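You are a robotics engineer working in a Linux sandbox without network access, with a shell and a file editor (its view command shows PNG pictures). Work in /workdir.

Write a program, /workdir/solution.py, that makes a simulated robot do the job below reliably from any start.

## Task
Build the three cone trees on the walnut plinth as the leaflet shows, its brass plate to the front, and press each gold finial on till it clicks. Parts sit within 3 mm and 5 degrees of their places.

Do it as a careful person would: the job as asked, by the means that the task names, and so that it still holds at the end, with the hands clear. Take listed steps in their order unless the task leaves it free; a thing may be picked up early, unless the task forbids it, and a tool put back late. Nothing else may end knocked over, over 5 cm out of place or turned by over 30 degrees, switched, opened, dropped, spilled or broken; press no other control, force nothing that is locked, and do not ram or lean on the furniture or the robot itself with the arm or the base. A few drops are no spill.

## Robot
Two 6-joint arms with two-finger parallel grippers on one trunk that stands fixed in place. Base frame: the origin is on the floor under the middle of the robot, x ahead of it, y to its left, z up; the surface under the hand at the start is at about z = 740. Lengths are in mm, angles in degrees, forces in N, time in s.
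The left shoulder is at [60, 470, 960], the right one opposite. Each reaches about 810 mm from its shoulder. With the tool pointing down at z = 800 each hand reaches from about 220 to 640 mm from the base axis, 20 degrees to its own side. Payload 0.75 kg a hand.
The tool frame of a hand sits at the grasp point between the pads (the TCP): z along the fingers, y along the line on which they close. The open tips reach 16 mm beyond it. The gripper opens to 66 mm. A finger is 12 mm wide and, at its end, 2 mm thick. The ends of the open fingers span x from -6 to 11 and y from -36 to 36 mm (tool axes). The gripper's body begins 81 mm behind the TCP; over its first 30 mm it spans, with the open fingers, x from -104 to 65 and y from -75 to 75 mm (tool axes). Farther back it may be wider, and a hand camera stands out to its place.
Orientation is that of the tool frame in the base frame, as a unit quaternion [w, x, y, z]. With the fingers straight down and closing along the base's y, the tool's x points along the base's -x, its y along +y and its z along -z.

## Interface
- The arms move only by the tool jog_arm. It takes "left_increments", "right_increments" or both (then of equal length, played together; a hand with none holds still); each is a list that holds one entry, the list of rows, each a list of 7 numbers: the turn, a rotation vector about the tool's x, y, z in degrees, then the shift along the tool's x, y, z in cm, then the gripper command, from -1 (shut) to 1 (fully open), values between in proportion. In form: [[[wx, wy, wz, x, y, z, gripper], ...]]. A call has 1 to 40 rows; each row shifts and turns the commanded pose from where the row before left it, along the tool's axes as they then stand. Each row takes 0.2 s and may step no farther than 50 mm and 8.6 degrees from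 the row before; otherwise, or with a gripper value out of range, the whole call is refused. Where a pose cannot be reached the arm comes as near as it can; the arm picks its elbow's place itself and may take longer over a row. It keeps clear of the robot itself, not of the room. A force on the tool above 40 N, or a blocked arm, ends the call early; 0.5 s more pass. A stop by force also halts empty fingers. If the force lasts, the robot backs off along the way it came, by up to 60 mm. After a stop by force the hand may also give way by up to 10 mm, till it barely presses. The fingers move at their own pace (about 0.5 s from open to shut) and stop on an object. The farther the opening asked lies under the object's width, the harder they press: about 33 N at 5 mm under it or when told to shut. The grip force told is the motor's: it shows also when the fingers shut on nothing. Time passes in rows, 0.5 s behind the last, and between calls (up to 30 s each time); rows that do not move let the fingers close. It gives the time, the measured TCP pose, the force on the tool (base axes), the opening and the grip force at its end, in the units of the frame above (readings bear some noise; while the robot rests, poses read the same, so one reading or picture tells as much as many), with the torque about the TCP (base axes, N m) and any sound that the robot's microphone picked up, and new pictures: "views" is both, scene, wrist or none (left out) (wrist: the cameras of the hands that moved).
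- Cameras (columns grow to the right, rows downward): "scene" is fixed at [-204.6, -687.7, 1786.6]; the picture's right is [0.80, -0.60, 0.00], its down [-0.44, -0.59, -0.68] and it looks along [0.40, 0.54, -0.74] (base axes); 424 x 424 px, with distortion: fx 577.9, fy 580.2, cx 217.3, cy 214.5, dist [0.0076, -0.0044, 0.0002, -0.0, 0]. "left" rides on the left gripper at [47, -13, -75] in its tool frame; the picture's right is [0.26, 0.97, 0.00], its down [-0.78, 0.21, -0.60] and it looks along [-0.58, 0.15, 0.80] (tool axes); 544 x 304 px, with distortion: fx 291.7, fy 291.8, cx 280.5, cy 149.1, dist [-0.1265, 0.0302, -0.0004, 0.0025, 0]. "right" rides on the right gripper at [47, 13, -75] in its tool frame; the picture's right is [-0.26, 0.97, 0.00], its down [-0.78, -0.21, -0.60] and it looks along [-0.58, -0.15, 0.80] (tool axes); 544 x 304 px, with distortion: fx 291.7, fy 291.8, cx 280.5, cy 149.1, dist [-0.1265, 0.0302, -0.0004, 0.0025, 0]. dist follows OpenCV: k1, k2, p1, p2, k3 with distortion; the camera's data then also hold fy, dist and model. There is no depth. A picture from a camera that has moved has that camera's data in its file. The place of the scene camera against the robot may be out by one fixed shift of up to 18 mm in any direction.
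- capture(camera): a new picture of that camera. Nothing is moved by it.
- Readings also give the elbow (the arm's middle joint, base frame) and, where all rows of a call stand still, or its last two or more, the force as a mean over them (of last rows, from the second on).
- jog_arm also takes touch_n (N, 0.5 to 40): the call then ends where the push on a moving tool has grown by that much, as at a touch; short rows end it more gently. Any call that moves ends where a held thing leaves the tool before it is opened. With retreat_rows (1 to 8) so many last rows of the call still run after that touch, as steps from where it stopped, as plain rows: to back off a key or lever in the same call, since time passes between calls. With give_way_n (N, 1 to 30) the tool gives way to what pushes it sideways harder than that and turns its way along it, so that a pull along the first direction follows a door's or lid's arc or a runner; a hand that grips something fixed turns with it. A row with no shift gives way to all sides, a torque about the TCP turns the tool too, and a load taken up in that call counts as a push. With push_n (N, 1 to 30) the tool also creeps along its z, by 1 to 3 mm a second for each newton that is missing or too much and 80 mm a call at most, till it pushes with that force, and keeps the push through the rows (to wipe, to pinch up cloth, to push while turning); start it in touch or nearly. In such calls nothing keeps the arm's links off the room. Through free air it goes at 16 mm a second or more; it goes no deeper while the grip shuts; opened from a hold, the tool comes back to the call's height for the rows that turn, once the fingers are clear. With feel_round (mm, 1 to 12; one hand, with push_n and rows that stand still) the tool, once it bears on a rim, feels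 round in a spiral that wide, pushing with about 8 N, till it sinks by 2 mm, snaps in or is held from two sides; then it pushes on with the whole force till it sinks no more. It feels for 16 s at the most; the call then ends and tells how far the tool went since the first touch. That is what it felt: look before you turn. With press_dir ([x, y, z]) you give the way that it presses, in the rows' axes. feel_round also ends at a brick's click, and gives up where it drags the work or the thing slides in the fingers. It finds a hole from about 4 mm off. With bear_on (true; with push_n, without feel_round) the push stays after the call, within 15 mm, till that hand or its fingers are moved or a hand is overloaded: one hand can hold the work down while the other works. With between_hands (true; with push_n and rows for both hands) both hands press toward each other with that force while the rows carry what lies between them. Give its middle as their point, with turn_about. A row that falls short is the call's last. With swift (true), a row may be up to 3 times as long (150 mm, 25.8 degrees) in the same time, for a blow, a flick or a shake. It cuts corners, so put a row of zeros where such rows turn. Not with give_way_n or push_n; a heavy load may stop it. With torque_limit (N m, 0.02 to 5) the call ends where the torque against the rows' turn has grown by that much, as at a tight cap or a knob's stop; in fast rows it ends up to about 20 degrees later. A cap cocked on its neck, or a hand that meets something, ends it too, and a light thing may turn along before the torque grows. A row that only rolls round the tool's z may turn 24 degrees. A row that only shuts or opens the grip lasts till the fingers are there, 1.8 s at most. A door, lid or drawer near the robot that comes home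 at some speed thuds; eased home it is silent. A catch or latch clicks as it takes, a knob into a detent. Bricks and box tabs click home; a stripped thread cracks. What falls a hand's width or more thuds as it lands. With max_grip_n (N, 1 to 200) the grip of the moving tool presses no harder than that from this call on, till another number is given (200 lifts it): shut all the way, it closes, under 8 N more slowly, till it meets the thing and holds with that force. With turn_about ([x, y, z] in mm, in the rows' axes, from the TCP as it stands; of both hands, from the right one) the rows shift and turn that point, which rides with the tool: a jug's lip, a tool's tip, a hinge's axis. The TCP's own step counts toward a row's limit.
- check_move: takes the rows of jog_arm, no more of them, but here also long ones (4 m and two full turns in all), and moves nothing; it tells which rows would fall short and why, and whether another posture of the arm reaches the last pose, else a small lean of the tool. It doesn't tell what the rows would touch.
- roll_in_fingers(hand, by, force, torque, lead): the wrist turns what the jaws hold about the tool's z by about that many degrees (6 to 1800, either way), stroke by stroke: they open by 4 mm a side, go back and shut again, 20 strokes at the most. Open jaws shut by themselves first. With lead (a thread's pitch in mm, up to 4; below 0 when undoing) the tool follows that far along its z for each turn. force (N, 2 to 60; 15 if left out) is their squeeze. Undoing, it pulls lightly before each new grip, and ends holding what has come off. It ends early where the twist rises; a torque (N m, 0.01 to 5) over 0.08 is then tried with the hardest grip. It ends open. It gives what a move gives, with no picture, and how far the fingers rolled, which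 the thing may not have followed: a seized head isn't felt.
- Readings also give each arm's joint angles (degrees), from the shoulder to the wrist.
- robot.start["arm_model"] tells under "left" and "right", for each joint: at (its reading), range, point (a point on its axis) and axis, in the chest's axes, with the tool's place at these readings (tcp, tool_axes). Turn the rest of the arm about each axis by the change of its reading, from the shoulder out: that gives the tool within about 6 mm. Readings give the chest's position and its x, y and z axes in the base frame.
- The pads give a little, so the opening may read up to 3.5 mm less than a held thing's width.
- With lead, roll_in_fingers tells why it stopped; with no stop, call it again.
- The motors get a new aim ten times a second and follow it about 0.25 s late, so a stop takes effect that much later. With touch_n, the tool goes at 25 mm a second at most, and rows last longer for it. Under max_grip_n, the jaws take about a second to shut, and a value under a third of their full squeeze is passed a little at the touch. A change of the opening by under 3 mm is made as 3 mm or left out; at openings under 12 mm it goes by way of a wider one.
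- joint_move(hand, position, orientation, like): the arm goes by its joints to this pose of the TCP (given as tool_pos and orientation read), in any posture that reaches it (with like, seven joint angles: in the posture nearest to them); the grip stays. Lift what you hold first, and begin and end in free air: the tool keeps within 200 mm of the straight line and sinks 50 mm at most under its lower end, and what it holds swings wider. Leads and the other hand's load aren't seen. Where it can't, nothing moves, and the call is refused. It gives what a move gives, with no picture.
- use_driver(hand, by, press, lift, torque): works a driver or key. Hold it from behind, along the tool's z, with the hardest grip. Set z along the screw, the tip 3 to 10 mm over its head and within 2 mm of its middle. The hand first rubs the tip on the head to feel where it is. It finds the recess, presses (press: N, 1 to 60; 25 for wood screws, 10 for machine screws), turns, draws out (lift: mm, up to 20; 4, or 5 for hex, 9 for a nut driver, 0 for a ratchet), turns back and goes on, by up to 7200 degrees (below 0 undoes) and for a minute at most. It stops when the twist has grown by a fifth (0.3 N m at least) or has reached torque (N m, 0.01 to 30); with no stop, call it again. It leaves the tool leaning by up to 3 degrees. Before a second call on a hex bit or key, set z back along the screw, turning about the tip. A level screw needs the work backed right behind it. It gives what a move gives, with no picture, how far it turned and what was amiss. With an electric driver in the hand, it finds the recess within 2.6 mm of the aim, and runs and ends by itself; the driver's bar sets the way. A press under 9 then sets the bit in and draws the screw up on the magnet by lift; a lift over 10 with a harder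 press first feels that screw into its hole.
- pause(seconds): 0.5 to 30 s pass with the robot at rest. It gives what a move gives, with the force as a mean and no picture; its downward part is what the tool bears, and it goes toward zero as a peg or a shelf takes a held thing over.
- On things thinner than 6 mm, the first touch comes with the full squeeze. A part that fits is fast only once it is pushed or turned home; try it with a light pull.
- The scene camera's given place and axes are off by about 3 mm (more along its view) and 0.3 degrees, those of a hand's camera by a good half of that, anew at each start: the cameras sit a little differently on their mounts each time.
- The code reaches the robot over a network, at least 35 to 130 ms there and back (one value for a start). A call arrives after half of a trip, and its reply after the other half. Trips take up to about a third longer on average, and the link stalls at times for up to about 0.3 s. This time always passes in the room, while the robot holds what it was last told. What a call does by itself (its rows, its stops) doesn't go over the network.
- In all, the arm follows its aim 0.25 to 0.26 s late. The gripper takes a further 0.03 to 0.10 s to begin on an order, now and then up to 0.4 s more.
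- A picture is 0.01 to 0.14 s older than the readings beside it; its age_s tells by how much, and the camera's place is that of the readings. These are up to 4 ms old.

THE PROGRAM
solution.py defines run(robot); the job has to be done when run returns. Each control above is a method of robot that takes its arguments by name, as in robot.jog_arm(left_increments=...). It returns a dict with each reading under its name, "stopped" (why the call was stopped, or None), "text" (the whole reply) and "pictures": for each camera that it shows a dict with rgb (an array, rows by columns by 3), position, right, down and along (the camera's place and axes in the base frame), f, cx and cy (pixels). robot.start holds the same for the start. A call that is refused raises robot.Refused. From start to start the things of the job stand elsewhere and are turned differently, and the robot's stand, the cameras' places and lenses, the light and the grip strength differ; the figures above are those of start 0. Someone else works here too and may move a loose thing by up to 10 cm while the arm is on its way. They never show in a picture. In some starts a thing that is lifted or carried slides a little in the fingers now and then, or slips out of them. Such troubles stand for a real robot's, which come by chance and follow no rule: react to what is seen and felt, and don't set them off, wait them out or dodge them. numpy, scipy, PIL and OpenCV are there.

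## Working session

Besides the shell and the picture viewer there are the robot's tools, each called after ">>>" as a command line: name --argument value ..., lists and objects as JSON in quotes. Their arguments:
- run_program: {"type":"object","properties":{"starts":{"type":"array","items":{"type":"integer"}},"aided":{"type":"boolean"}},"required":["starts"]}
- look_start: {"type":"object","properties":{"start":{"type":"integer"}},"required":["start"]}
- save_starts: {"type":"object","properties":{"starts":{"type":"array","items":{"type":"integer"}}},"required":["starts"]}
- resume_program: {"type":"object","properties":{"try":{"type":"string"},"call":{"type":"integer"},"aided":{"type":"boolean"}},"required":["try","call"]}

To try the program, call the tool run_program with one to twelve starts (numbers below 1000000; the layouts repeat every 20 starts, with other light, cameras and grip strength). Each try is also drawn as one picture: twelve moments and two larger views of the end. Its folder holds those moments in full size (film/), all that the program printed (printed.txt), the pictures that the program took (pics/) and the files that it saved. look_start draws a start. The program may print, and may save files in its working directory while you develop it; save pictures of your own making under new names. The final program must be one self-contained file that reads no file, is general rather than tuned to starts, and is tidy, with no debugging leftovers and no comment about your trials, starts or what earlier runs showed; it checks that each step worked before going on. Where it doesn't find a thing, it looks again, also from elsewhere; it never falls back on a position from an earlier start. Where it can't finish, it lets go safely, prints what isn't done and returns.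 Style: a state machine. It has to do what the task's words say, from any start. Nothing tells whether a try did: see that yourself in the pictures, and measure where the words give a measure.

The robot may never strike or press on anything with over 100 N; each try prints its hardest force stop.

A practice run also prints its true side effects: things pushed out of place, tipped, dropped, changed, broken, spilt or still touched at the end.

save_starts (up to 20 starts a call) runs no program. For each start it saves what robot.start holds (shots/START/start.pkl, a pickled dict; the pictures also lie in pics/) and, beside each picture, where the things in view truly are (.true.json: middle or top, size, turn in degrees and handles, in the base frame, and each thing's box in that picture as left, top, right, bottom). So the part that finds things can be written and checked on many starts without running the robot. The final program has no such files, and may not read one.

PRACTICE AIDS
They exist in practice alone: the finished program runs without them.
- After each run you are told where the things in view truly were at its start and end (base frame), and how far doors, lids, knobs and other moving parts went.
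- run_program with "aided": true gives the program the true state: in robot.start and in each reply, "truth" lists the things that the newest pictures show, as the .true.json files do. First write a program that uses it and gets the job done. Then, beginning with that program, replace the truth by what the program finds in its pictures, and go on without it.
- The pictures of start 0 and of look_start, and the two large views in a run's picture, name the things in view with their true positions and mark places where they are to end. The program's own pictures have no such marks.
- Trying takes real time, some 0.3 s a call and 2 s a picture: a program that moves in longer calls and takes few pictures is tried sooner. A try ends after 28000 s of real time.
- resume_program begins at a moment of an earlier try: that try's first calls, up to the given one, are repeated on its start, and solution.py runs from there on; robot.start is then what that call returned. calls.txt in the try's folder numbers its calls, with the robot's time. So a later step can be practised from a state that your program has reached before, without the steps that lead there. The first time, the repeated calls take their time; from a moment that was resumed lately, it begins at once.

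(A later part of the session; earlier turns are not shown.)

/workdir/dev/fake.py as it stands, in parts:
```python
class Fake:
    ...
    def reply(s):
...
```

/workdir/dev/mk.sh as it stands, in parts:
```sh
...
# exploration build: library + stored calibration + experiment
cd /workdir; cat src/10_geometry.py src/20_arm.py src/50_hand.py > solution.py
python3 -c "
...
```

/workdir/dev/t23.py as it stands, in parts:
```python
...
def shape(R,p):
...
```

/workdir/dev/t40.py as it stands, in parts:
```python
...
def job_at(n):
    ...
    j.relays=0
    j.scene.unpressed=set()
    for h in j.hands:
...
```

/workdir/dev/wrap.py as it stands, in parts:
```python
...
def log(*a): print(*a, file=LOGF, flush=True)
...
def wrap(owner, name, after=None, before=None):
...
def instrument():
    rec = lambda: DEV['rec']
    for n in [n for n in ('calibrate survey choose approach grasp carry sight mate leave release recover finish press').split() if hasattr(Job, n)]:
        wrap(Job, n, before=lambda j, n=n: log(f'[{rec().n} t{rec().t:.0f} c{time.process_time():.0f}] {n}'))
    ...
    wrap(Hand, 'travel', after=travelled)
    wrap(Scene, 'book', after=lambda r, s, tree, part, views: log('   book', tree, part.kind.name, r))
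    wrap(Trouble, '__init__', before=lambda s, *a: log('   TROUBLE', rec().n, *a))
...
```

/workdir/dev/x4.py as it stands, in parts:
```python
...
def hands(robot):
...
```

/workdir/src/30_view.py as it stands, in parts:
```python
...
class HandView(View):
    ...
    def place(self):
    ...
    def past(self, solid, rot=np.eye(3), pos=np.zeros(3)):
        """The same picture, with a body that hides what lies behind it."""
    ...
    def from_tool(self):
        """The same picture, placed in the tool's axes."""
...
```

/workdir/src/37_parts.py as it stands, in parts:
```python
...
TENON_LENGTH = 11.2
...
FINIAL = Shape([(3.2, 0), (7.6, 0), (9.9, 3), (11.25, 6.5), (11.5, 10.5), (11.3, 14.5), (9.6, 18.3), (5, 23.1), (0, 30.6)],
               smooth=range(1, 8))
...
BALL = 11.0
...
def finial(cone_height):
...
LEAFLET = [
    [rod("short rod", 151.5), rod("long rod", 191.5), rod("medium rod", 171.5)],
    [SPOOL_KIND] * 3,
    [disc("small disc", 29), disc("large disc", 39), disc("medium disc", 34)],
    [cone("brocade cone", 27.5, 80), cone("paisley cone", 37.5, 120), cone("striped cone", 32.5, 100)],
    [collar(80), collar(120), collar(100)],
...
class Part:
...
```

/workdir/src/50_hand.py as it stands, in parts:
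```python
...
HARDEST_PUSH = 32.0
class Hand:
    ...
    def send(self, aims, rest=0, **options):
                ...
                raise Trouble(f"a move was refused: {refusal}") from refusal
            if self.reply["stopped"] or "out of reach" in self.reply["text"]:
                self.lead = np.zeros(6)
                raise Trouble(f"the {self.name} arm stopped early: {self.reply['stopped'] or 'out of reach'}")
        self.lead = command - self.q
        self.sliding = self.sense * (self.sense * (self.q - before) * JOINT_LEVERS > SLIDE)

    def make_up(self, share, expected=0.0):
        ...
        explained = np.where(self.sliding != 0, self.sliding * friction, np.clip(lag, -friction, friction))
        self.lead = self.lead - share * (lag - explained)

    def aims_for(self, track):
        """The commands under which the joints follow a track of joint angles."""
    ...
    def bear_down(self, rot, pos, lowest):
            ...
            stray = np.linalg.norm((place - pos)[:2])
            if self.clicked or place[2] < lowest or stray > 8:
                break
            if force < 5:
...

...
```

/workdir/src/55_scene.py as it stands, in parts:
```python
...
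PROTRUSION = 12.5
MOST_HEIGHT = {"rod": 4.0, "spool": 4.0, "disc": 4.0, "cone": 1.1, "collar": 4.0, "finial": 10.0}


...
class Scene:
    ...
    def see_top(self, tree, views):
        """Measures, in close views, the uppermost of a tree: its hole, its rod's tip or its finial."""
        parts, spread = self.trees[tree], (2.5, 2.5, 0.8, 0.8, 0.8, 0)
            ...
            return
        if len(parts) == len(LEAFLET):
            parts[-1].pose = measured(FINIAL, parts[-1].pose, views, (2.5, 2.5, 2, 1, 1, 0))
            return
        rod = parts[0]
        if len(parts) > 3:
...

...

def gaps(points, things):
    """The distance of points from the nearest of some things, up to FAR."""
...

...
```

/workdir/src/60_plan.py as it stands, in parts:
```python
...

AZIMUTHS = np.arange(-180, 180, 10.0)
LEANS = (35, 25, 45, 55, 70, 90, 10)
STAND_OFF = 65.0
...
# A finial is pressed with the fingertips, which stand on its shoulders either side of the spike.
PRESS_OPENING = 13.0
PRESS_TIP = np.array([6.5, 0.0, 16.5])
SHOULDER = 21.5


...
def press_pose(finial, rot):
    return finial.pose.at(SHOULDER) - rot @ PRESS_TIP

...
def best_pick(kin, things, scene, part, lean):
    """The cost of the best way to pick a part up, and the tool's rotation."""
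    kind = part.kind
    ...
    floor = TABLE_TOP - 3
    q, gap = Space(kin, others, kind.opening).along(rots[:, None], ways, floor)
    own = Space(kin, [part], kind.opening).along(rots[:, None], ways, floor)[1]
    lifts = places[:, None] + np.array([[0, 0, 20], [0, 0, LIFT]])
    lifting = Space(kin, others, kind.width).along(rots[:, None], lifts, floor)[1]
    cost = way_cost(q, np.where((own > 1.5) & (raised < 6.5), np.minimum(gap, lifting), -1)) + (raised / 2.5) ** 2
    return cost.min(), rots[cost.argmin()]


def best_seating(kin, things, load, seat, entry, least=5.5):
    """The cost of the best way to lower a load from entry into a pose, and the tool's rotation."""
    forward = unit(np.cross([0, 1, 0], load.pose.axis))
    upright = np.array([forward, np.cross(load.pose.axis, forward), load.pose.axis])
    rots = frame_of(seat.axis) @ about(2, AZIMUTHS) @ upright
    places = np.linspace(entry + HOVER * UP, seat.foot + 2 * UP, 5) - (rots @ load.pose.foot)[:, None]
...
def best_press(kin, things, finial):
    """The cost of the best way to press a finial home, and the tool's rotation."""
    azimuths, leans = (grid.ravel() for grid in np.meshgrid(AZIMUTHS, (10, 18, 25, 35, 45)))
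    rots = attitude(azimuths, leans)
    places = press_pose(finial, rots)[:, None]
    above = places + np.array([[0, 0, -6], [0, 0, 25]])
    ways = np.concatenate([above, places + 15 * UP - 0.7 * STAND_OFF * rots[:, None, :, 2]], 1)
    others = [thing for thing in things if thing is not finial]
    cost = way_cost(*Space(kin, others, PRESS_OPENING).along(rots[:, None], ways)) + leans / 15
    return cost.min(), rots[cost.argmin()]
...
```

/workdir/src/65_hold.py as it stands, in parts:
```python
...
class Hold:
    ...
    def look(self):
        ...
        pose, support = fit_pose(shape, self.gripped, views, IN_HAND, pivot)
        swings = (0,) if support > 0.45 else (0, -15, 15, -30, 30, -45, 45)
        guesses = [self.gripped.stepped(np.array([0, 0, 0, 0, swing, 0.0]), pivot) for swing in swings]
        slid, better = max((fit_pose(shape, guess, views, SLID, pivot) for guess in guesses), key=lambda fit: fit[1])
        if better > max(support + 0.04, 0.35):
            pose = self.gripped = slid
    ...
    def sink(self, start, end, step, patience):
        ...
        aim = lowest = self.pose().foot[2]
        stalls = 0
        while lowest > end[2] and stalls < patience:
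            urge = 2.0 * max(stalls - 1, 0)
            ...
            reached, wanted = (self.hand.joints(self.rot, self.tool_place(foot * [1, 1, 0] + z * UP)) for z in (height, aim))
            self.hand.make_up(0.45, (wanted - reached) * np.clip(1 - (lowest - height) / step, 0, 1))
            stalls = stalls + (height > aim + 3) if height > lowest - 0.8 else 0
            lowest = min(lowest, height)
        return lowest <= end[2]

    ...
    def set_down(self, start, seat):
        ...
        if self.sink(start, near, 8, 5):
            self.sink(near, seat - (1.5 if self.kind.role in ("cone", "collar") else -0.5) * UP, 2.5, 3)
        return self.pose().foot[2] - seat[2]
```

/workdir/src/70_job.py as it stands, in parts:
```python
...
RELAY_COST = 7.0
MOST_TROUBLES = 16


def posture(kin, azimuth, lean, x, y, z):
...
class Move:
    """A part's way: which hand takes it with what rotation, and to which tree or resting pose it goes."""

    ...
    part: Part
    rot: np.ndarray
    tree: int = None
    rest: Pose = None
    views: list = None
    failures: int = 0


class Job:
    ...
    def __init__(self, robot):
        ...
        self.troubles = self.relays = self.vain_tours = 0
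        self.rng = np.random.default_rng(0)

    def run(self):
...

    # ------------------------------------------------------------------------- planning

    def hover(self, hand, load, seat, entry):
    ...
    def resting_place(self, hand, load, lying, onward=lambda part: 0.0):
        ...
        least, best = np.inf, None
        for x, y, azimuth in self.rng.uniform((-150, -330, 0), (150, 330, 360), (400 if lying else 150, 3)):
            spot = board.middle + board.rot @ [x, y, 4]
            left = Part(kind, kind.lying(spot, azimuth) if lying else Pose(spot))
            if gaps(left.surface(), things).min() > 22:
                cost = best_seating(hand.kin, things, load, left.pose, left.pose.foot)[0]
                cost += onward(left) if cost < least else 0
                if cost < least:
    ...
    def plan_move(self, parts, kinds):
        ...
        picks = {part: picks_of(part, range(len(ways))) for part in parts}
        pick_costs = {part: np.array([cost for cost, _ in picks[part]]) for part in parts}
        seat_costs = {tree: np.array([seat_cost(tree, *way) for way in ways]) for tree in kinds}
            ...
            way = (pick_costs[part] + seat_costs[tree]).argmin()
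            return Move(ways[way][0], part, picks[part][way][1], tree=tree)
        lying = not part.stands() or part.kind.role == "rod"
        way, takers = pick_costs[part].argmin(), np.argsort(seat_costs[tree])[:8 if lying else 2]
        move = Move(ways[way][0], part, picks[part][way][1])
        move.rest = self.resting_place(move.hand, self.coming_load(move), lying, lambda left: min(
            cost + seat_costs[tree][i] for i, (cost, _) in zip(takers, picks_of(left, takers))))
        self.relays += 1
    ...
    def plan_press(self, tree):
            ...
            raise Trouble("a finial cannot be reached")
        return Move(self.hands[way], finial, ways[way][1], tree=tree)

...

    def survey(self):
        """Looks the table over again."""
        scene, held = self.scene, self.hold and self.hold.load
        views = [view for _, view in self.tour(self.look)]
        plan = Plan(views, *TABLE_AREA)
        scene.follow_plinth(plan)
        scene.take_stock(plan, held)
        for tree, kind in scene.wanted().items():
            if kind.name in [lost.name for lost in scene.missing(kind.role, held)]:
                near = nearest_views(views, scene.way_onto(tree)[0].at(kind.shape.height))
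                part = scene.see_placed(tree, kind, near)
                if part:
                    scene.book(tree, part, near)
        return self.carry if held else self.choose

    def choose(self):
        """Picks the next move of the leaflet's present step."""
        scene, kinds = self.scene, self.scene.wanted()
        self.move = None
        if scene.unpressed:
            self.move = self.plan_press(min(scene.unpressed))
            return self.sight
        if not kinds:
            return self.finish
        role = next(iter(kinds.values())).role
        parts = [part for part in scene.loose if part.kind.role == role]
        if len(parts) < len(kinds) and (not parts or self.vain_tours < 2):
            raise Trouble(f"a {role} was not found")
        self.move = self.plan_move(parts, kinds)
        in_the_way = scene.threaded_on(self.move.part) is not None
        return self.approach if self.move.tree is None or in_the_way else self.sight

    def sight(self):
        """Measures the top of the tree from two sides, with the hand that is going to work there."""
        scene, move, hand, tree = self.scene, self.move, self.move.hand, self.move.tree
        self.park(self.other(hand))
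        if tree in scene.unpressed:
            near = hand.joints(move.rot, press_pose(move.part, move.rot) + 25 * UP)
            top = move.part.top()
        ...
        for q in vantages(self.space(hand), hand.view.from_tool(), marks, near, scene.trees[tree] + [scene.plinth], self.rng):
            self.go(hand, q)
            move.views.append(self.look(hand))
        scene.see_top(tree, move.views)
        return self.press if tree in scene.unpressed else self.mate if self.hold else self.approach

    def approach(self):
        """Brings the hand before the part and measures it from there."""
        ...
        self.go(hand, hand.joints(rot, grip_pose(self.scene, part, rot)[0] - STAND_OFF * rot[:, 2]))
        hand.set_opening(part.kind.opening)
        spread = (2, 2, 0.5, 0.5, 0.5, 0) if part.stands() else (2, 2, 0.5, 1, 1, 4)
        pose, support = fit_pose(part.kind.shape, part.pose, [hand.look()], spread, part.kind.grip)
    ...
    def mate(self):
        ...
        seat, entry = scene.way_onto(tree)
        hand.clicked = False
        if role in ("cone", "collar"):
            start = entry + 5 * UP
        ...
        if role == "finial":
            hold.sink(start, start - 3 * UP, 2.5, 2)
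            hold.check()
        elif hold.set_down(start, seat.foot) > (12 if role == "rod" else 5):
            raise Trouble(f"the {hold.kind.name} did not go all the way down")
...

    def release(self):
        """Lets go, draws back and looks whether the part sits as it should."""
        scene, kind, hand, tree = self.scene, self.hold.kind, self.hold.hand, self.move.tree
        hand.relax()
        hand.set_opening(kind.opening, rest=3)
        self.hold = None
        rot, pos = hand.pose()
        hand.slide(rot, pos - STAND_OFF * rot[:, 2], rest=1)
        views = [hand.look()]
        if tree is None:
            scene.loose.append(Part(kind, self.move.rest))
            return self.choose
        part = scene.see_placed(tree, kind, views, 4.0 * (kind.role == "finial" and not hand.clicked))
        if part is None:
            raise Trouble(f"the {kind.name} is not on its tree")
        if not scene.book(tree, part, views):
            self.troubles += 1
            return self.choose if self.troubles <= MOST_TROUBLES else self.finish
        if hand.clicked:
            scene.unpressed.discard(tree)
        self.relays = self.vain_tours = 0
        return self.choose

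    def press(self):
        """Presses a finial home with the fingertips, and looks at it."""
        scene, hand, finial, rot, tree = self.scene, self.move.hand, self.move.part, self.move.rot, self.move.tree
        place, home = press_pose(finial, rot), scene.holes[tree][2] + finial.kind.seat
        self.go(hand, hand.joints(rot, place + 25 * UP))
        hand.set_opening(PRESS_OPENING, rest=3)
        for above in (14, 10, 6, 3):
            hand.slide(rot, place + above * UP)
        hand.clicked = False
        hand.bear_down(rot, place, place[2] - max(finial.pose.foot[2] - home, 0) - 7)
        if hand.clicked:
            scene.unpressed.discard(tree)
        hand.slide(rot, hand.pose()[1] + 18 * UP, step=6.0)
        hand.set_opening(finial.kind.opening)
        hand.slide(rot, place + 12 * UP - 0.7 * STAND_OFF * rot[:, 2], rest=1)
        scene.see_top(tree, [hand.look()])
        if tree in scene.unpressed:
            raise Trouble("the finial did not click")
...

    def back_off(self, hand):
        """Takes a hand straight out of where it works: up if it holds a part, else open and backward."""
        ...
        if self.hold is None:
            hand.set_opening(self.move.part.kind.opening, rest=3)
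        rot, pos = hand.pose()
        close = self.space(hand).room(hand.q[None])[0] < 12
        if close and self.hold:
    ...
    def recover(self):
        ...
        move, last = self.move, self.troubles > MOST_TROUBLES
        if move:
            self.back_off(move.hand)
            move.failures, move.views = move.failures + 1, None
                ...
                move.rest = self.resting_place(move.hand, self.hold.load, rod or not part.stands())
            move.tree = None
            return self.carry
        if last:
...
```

```bash
cd /workdir && cp -r src tmp/src_024 && python3 - <<'EOF'
import re
def sub(path, a, b, count=1):
    s=open(path).read(); assert a in s, (path,a); open(path,'w').write(s.replace(a,b,count))
H='src/50_hand.py'
sub(H,'''            if self.reply["stopped"] or "out of reach" in self.reply["text"]:
                self.lead = np.zeros(6)
                raise Trouble(f"the {self.name} arm stopped early: {self.reply['stopped'] or 'out of reach'}")
''','''            stop = self.reply["stopped"] or "out of reach" * ("out of reach" in self.reply["text"])
            if stop:
                self.lead = self.sliding = np.zeros(6)
                if "left the tool" in stop and self.grip > -1:
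                    return  # Fingertips that only pressed on a thing have come off it.
                raise Trouble(f"the {self.name} arm stopped early: {stop}")
''')
sub(H,'''        self.lead = self.lead - share * (lag - explained)
''','''        self.lead = self.lead - share * (lag - explained)
        return share * (lag - explained)
''')
sub(H,'''            if self.clicked or place[2] < lowest or stray > 8:
''','''            if self.clicked or place[2] < lowest or stray > 8 or self.reply[self.name + "_force"][2] > HARDEST_PUSH:
''')
K='src/65_hold.py'
sub(K,'''        swings = (0,) if support > 0.45 else (0, -15, 15, -30, 30, -45, 45)
''','''        swings = (0,) if support > 0.38 else (0, -15, 15, -30, 30, -45, 45)
''')
sub(K,'''        if better > max(support + 0.04, 0.35):''','''        if better > max(support + 0.12, 0.35):''')
sub(K,'''        stalls = 0
        while''','''        stalls, strain = 0, np.zeros(6)
        while''')
sub(K,'''            self.hand.make_up(0.45, (wanted - reached) * np.clip(1 - (lowest - height) / step, 0, 1))
            stalls = stalls + (height > aim + 3) if height > lowest - 0.8 else 0
            lowest = min(lowest, height)
''','''            made_up = self.hand.make_up(0.45, (wanted - reached) * np.clip(1 - (lowest - height) / step, 0, 1))
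            stalls = stalls + (height > aim + 3) if height > lowest - 0.8 else 0
            strain = strain + made_up if stalls else np.zeros(6)
            lowest = min(lowest, height)
        self.hand.lead = self.hand.lead + strain
''')
P='src/60_plan.py'
sub(P,'''AZIMUTHS = np.arange(-180, 180, 10.0)
LEANS = (35, 25, 45, 55, 70, 90, 10)''','''AZIMUTHS = np.arange(-180, 180, 6.0)
LEANS = (35, 25, 45, 55, 70, 90, 18, 10)''')
sub(P,'''PRESS_OPENING = 13.0
PRESS_TIP = np.array([6.5, 0.0, 16.5])
SHOULDER = 21.5
''','''PRESS_OPENING = 16.0
PRESSED_BALL = np.array([4.0, 0.0, 25.5])
''')
sub(P,'finial.pose.at(SHOULDER) - rot @ PRESS_TIP','finial.pose.at(BALL) - rot @ PRESSED_BALL')
sub(P,'''    """The cost of the best way to pick a part up, and the tool's rotation."""''','''    """The cost of the best way to pick a part up, with the tool's rotation and the fingers' opening."""''')
sub(P,'''    q, gap = Space(kin, others, kind.opening).along(rots[:, None], ways, floor)
    own = Space(kin, [part], kind.opening).along(rots[:, None], ways, floor)[1]
    lifts = places[:, None] + np.array([[0, 0, 20], [0, 0, LIFT]])
    lifting = Space(kin, others, kind.width).along(rots[:, None], lifts, floor)[1]
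    cost = way_cost(q, np.where((own > 1.5) & (raised < 6.5), np.minimum(gap, lifting), -1)) + (raised / 2.5) ** 2
    return cost.min(), rots[cost.argmin()]
''','''    lifts = places[:, None] + np.array([[0, 0, 20], [0, 0, LIFT]])
    lifting = Space(kin, others, kind.width).along(rots[:, None], lifts, floor)[1]
    picks = []
    for opening, penalty in ((kind.opening, 0.0), (kind.width + 11, 2.5)):
        q, gap = Space(kin, others, opening).along(rots[:, None], ways, floor)
        own = Space(kin, [part], opening).along(rots[:, None], ways, floor)[1]
        gap = np.where((own > 1.5) & (raised < 6.5), np.minimum(gap, lifting), -1)
        cost = way_cost(q, gap) + (raised / 2.5) ** 2 + penalty
        picks.append((cost.min(), rots[cost.argmin()], opening))
    return min(picks, key=lambda pick: pick[0])
''')
sub(P,'(10, 18, 25, 35, 45)','(0, 5, 10, 15, 20, 25, 32)')
sub(P,'+ leans / 15','+ (leans / 10) ** 2')
sub(P,'''    ways = np.concatenate([above, places + 15 * UP - 0.7 * STAND_OFF * rots[:, None, :, 2]], 1)
    others = [thing for thing in things if thing is not finial]
    cost = way_cost(*Space(kin, others, PRESS_OPENING).along(rots[:, None], ways))''','''    others = [thing for thing in things if thing is not finial]
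    cost = way_cost(*Space(kin, others, finial.kind.opening).along(rots[:, None], ways))''')
sub(P,'''    places = press_pose(finial, rots)[:, None]
    above = places + np.array([[0, 0, -6], [0, 0, 25]])
''','''    ways = press_pose(finial, rots)[:, None] + np.array([[0, 0, -6], [0, 0, OVER_FINIAL]])
''')
sub(P,'PRESS_OPENING = 16.0\n','PRESS_OPENING = 16.0\nOVER_FINIAL = 18.0\n')
EOF
grep -n "unpressed\|\.book\|see_placed" src/*.py dev/wrap.py | cut -c1-150
```

```text
src/55_scene.py:33:        self.unpressed = set()
src/55_scene.py:125:    def see_placed(self, tree, kind, views, height=0.0):
src/55_scene.py:146:            self.unpressed.add(tree)
src/70_job.py:59:            elif tree in self.scene.unpressed:
src/70_job.py:211:                part = scene.see_placed(tree, kind, near)
src/70_job.py:213:                    scene.book(tree, part, near)
src/70_job.py:220:        if scene.unpressed:
src/70_job.py:221:            self.move = self.plan_press(min(scene.unpressed))
src/70_job.py:237:        if tree in scene.unpressed:
src/70_job.py:249:        return self.press if tree in scene.unpressed else self.mate if self.hold else self.approach
src/70_job.py:340:        part = scene.see_placed(tree, kind, views, 4.0 * (kind.role == "finial" and not hand.clicked))
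src/70_job.py:343:        if not scene.book(tree, part, views):
src/70_job.py:347:            scene.unpressed.discard(tree)
src/70_job.py:362:            scene.unpressed.discard(tree)
src/70_job.py:367:        if tree in scene.unpressed:
dev/wrap.py:43:        if m: log('   ==', m.hand.name, ('press ' if m.tree in j.scene.unpressed else '') + m.part.kind.name, m.part.pose.foot, 'tilt %
```

```bash
cd /workdir && python3 - <<'EOF'
def sub(path, a, b, count=1):
    s=open(path).read(); assert a in s, (path,a); open(path,'w').write(s.replace(a,b,count))
def between(path, a, b, new):
    s=open(path).read(); i=s.index(a); j=s.index(b,i); open(path,'w').write(s[:i]+new+s[j:])
S='src/55_scene.py'
sub(S,'        self.unpressed = set()\n','        self.clicked = set()\n')
sub(S,'''MOST_HEIGHT = {"rod": 4.0, "spool": 4.0, "disc": 4.0, "cone": 1.1, "collar": 4.0, "finial": 10.0}
''','''MOST_HEIGHT = {"rod": 4.0, "spool": 4.0, "disc": 4.0, "cone": 1.1, "collar": 4.0, "finial": 8.0}
''')
sub(S,'''        """Measures, in close views, the uppermost of a tree: its hole, its rod's tip or its finial."""''','''        """Measures, in close views, where the next part meets a tree: its hole, or its rod's tip."""''')
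sub(S,'''        if len(parts) == len(LEAFLET):
            parts[-1].pose = measured(FINIAL, parts[-1].pose, views, (2.5, 2.5, 2, 1, 1, 0))
            return
''','')
between(S,'    def see_placed(','def gaps(','''    def places_on(self, tree, kind):
        """The poses in which a part may have come to rest on a tree: in its place, or caught on the rod's shoulder."""
        seat, entry = self.way_onto(tree)
        return [seat] + [Pose(entry - TENON_LENGTH * UP)] * (kind.role in ("spool", "disc"))

    def see_placed(self, tree, kind, views):
        """The part of that kind, if close views show it on a tree."""
        spread, pivot = ((1, 1, 1, 1, 1, 0), 11) if kind.role == "rod" else ((2, 2, 2.5, 2, 2, 0), kind.grip)
        if kind.role == "collar":
            cone = self.trees[tree][3]
            core = np.vstack([cone.top() + 7 * RING, cone.pose.foot + (cone.kind.shape.radius - 1.7) * RING])
            views = [view.past(Solid(core)) for view in views]
        for guess in self.places_on(tree, kind):
            pose, support = fit_pose(kind.shape, guess, views, spread, pivot)
            if support > (0.42 if kind.role == "collar" else 0.33):
                return Part(kind, pose)
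        return None

    def sits(self, tree, part, views):
        """Whether a part that was seen on a tree is right down and upright."""
        role = part.kind.role
        height = part.pose.foot[2] - self.way_onto(tree)[0].foot[2]
        if role == "cone":
            tenon, support = tenon_in(part, views)
            height = part.top()[2] + PROTRUSION - tenon.at(TENON_LENGTH)[2] if support > 0.35 else height - 2
        return height < MOST_HEIGHT[role] and angle_between(part.pose.axis, UP) < (12 if role == "finial" else 6)


''')
K='src/65_hold.py'
sub(K,'''            self.sink(near, seat - (1.5 if self.kind.role in ("cone", "collar") else -0.5) * UP, 2.5, 3)''','''            self.sink(near, seat + UP, 2.5, 2)''')
J='src/70_job.py'
sub(J,'MOST_TROUBLES = 16\n','MOST_TROUBLES = 16\nMOST_PRESSES = 3\n')
sub(J,'''    """A part's way: which hand takes it with what rotation, and to which tree or resting pose it goes."""''','''    """A part's way: which hand takes it and how, and to which tree or resting pose it goes."""''')
sub(J,'''    rot: np.ndarray
    tree: int = None''','''    rot: np.ndarray
    opening: float
    tree: int = None''')
sub(J,'''    failures: int = 0
''','''    failures: int = 0
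    at_tree: bool = False
''')
sub(J,'''        self.rng = np.random.default_rng(0)
''','''        self.presses = [0, 0, 0]
        self.rng = np.random.default_rng(0)
''')
sub(J,'elif tree in self.scene.unpressed:','elif tree not in self.scene.clicked:')
sub(J,'''        pick_costs = {part: np.array([cost for cost, _ in picks[part]]) for part in parts}''','''        pick_costs = {part: np.array([pick[0] for pick in picks[part]]) for part in parts}''')
sub(J,'return Move(ways[way][0], part, picks[part][way][1], tree=tree)','return Move(ways[way][0], part, *picks[part][way][1:], tree=tree)')
sub(J,'move = Move(ways[way][0], part, picks[part][way][1])','move = Move(ways[way][0], part, *picks[part][way][1:])')
sub(J,'cost + seat_costs[tree][i] for i, (cost, _) in zip(takers, picks_of(left, takers))))','pick[0] + seat_costs[tree][i] for i, pick in zip(takers, picks_of(left, takers))))')
sub(J,'return Move(self.hands[way], finial, ways[way][1], tree=tree)','return Move(self.hands[way], finial, ways[way][1], finial.kind.opening, tree=tree)')
sub(J,'''    # ------------------------------------------------------------------------- planning
''','''    def look_round(self, hand, marks, near, ignoring):
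        """Views of some marks from two sides, taken close to a posture."""
        views = []
        self.park(self.other(hand))
        for q in vantages(self.space(hand), hand.view.from_tool(), marks, near, ignoring + [self.scene.plinth], self.rng):
            self.go(hand, q)
            views.append(self.look(hand))
        return views

    # ------------------------------------------------------------------------- planning
''')
between(J,'    def survey(self):','    def approach(self):','''    def survey(self):
        """Looks the table over again."""
        scene, move, held = self.scene, self.move, self.hold and self.hold.load
        plan = Plan([view for _, view in self.tour(self.look)], *TABLE_AREA)
        scene.follow_plinth(plan)
        scene.take_stock(plan, held)
        return self.carry if held else self.inspect if move and move.at_tree else self.choose

    def choose(self):
        """Picks the next move of the leaflet's present step."""
        scene, kinds = self.scene, self.scene.wanted()
        self.move = None
        for tree, parts in enumerate(scene.trees):
            if len(parts) == len(LEAFLET) and tree not in scene.clicked and self.presses[tree] < MOST_PRESSES:
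                self.presses[tree] += 1
                self.move = self.plan_press(tree)
                return self.press
        if not kinds:
            return self.finish
        role = next(iter(kinds.values())).role
        parts = [part for part in scene.loose if part.kind.role == role]
        if len(parts) < len(kinds) and (not parts or self.vain_tours < 2):
            raise Trouble(f"a {role} was not found")
        self.move = self.plan_move(parts, kinds)
        in_the_way = scene.threaded_on(self.move.part) is not None
        return self.approach if self.move.tree is None or in_the_way else self.sight

    def sight(self):
        """Measures the top of the tree from two sides, with the hand that is going to work there."""
        scene, move, hand, tree = self.scene, self.move, self.move.hand, self.move.tree
        seat, top = scene.way_onto(tree)
        near = self.hover(hand, self.load_of(hand) or self.coming_load(move), seat, top)[1]
        marks = top + np.vstack([[0, 0, 0], 11 * RING[::8]] + [[0, 0, 7], [0, 0, -12], [0, 0, -22]] * bool(scene.trees[tree]))
        move.views = self.look_round(hand, marks, near, scene.trees[tree])
        scene.see_top(tree, move.views)
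        return self.mate if self.hold else self.approach

''')
sub(J,'''        hand.set_opening(part.kind.opening)
        spread''','''        hand.set_opening(self.move.opening)
        spread''')
sub(J,'''        self.go(hand, q)
        view = hold.check()
''','''        self.go(hand, q)
        self.move.at_tree, hand.clicked = True, False
        view = hold.check()
''')
sub(J,'''        hand.clicked = False
        if role in ("cone"''','''        if role in ("cone"''')
sub(J,'''            hold.sink(start, start - 3 * UP, 2.5, 2)
            hold.check()
''','''            hold.sink(start, start - 3 * UP, 2.5, 2)
''')
between(J,'    def release(self):','    def back_off(self, hand):','''    def release(self):
        """Lets go and draws back."""
        move, hand = self.move, self.move.hand
        hand.relax()
        hand.set_opening(move.part.kind.opening, rest=3)
        self.hold = None
        rot, pos = hand.pose()
        hand.slide(rot, pos - STAND_OFF * rot[:, 2], rest=1)
        if move.tree is not None:
            return self.inspect
        self.scene.loose.append(Part(move.part.kind, move.rest))
        return self.choose

    def inspect(self):
        """Looks whether the part sits on its tree as it should; in doubt also from other sides."""
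        scene, move, hand, tree, kind = self.scene, self.move, self.move.hand, self.move.tree, self.move.part.kind
        move.at_tree = False
        loose = [part for part in scene.loose if part is not move.part]
        supposed = [Part(kind, pose) for pose in scene.places_on(tree, kind)]
        scene.loose, views = loose + supposed, [hand.look()]
        part = scene.see_placed(tree, kind, views)
        if not (part and scene.sits(tree, part, views)):
            middle = (part or supposed[0]).pose.at(kind.grip)
            marks = middle + np.vstack([[0, 0, 0], kind.width / 2 * RING[::8], 35 * UP * (kind.role == "cone")])
            near = hand.joints(attitude(hand.kin.side * 50, 40), middle * [1, 1, 0] + 900 * UP)
            views += self.look_round(hand, marks, near, scene.trees[tree] + supposed)
            part = scene.see_placed(tree, kind, views)
        scene.loose = loose
        if part is None:
            raise Trouble(f"the {kind.name} is not on its tree")
        if not scene.sits(tree, part, views):
            scene.loose.append(part)
            self.troubles += 1
            return self.choose if self.troubles <= MOST_TROUBLES else self.finish
        scene.trees[tree].append(part)
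        if kind.role == "finial" and hand.clicked:
            scene.clicked.add(tree)
        self.relays = self.vain_tours = 0
        return self.choose

    def press(self):
        """Presses a finial home with the fingertips."""
        scene, move, hand, finial, rot = self.scene, self.move, self.move.hand, self.move.part, self.move.rot
        self.park(self.other(hand))
        self.go(hand, hand.joints(rot, press_pose(finial, rot) + OVER_FINIAL * UP))
        hand.set_opening(move.opening)
        scene.loose.append(scene.trees[move.tree].pop())
        move.at_tree, hand.clicked = True, False
        finial.pose, support = fit_pose(FINIAL, finial.pose, [hand.look()], (2.5, 2.5, 1, 1, 1, 0), BALL)
        if support > LEAST_SUPPORT["finial"]:
            place = press_pose(finial, rot)
            hand.set_opening(PRESS_OPENING, rest=3)
            for above in (11, 7, 4):
                hand.slide(rot, place + above * UP)
            hand.bear_down(rot, place, place[2] - 8)
            hand.set_opening(move.opening, rest=3)
            hand.slide(rot, place + OVER_FINIAL * UP, step=6.0, rest=1)
        return self.inspect

''')
sub(J,'''            hand.set_opening(self.move.part.kind.opening, rest=3)
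        rot, pos = hand.pose()
        close''','''            hand.set_opening(self.move.opening, rest=3)
        rot, pos = hand.pose()
        close''')
sub(J,'''        if move:
            self.back_off(move.hand)''','''        if self.hold and move.at_tree and move.hand.clicked:
            return self.release
        if move:
            self.back_off(move.hand)''')
sub(J,'''            move.tree = None
            return self.carry''','''            move.tree, move.at_tree = None, False
            return self.carry''')
sub(J,'''            spot = board.middle + board.rot @ [x, y, 4]
''','''            spot = board.middle + board.rot @ [x, y, 4 + drop]
''')
sub(J,'''        for x, y, azimuth in self.rng.uniform((-150, -330, 0), (150, 330, 360), (400 if lying else 150, 3)):
''','''        for x, y, azimuth, drop in self.rng.uniform((-150, -330, 0, -20), (150, 330, 360, 9), (400 if lying else 150, 4)):
            drop = max(drop, 0)
''')
sub(J,'''cost = best_seating(hand.kin, things, load, left.pose, left.pose.foot)[0]
''','''cost = best_seating(hand.kin, things, load, left.pose, left.pose.foot)[0] + 3 * drop
''')
W='dev/wrap.py'
sub(W,"recover finish press')","recover finish press inspect')")
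sub(W,"('press ' if m.tree in j.scene.unpressed else '')","('press ' if r.__name__ == 'press' else '')")
sub(W,"wrap(Scene, 'book', after=lambda r, s, tree, part, views: log('   book', tree, part.kind.name, r))","wrap(Scene, 'sits', after=lambda r, s, tree, part, views: log('   book', tree, part.kind.name, r, len(views)))")
EOF
./build.sh && sed -i 's/j.scene.unpressed=set()/j.scene.clicked={0,1,2}; j.presses=[0,0,0]/' dev/t40.py && python3 dev/t40.py 024_start50 | cut -c1-140 | head -24
```

```text
48 sight left long rod 1 lean 35 1.2s 2 [array([-100.,   65.,   96.]), array([-10.,  91.,  97.])] 0.1s
83 sight left short rod 0 lean 35 0.6s 2 [array([-129.,  -28.,   79.]), array([-90.,  39.,  88.])] 0.1s
118 sight left medium rod 2 lean 35 0.3s 2 [array([ 59.,  60., 104.]), array([-12.,  88.,  95.])] 0.1s
156 sight right spool 0 lean 35 1.2s 2 [array([-57., -49.,  91.]), array([-19., -88.,  48.])] 0.1s
205 sight right spool 1 lean 35 0.7s 2 [array([-96., -43.,  79.]), array([-28., -85.,  48.])] 0.0s
259 sight left spool 2 lean 35 0.4s 2 [array([-55.,  45.,  92.]), array([-3., 96., 59.])] 0.1s
306 sight left spool 2 lean 35 0.4s 2 [array([-55.,  45.,  92.]), array([-3., 96., 59.])] 0.1s
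352 sight left spool 2 lean 35 0.4s 2 [array([-55.,  45.,  92.]), array([-3., 96., 59.])] 0.1s
374 sight left spool 2 lean 35 0.6s 2 [array([-55.,  45.,  92.]), array([-3., 96., 59.])] 0.1s
426 sight left large disc 1 lean 35 1.5s 2 [array([-89., -26.,  58.]), array([-76.,  43.,  61.])] 0.1s
476 sight left small disc 0 lean 35 0.9s 2 [array([-62.,  74.,  75.]), array([-90.,  -8.,  54.])] 0.1s
519 sight left medium disc 2 lean 35 0.4s 2 [array([-72.,  69.,  88.]), array([ 2., 97., 58.])] 0.1s
584 sight right paisley cone 1 lean 35 1.4s 2 [array([-105.,  -11.,   79.]), array([-53., -72.,  48.])] 0.1s
641 sight right paisley cone 1 lean 35 1.4s 2 [array([-105.,  -11.,   79.]), array([-53., -72.,  48.])] 0.1s
686 sight right brocade cone 0 lean 18 0.9s 2 [array([-17., -94.,  53.]), array([-73., -56.,  56.])] 0.1s
725 sight right striped cone 2 lean 45 0.4s 2 [array([-132.,  -55.,   30.]), array([-73., -96.,  68.])] 0.0s
768 sight left collar 2 lean 25 1.6s 2 [array([-14., 106.,  38.]), array([-79.,  77.,  60.])] 0.1s
804 sight left collar 0 lean 35 0.9s 2 [array([-138.,  -13.,   31.]), array([-76.,  43.,  61.])] 0.1s
840 sight left collar 1 lean 35 0.4s 2 [array([-25., 134.,  14.]), array([-52.,  77.,  76.])] 0.1s
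876 sight right finial 1 lean 25 1.2s 2 [array([-105.,  -11.,   79.]), array([-71., -84.,  60.])] 0.1s
905 sight right finial 0 lean 10 0.8s 2 [array([  3., -96.,  53.]), array([-60., -70.,  56.])] 0.1s
   press 1 left lean 5
973 sight right finial 0 lean 10 0.8s 2 [array([  3., -96.,  53.]), array([-60., -70.,  56.])] 0.1s
   press 1 left lean 5
```

```bash
cd /workdir && wc -l src/*.py dev/wrap.py && df -h . | tail -1 && ls runs | tail -20
```

```text
    88 src/10_geometry.py
    92 src/20_arm.py
    32 src/25_gripper.py
    97 src/30_view.py
    85 src/35_shape.py
   133 src/37_parts.py
   114 src/40_fit.py
    44 src/42_holes.py
   126 src/44_calibrate.py
   189 src/46_find.py
   178 src/50_hand.py
   247 src/55_scene.py
   116 src/60_plan.py
   101 src/65_hold.py
   437 src/70_job.py
   108 dev/wrap.py
  2187 total
/dev/vda        252G  5.6G   76G   7% /
017_start38
018_start23
019_start23
020_start0
021_start23
022_start23
022_start27
022_start29
023_start41
023_start42
023_start44
023_start45
023_start47
023_start49
024_start43
024_start48
024_start50
024_start51
024_start52
024_start56
```

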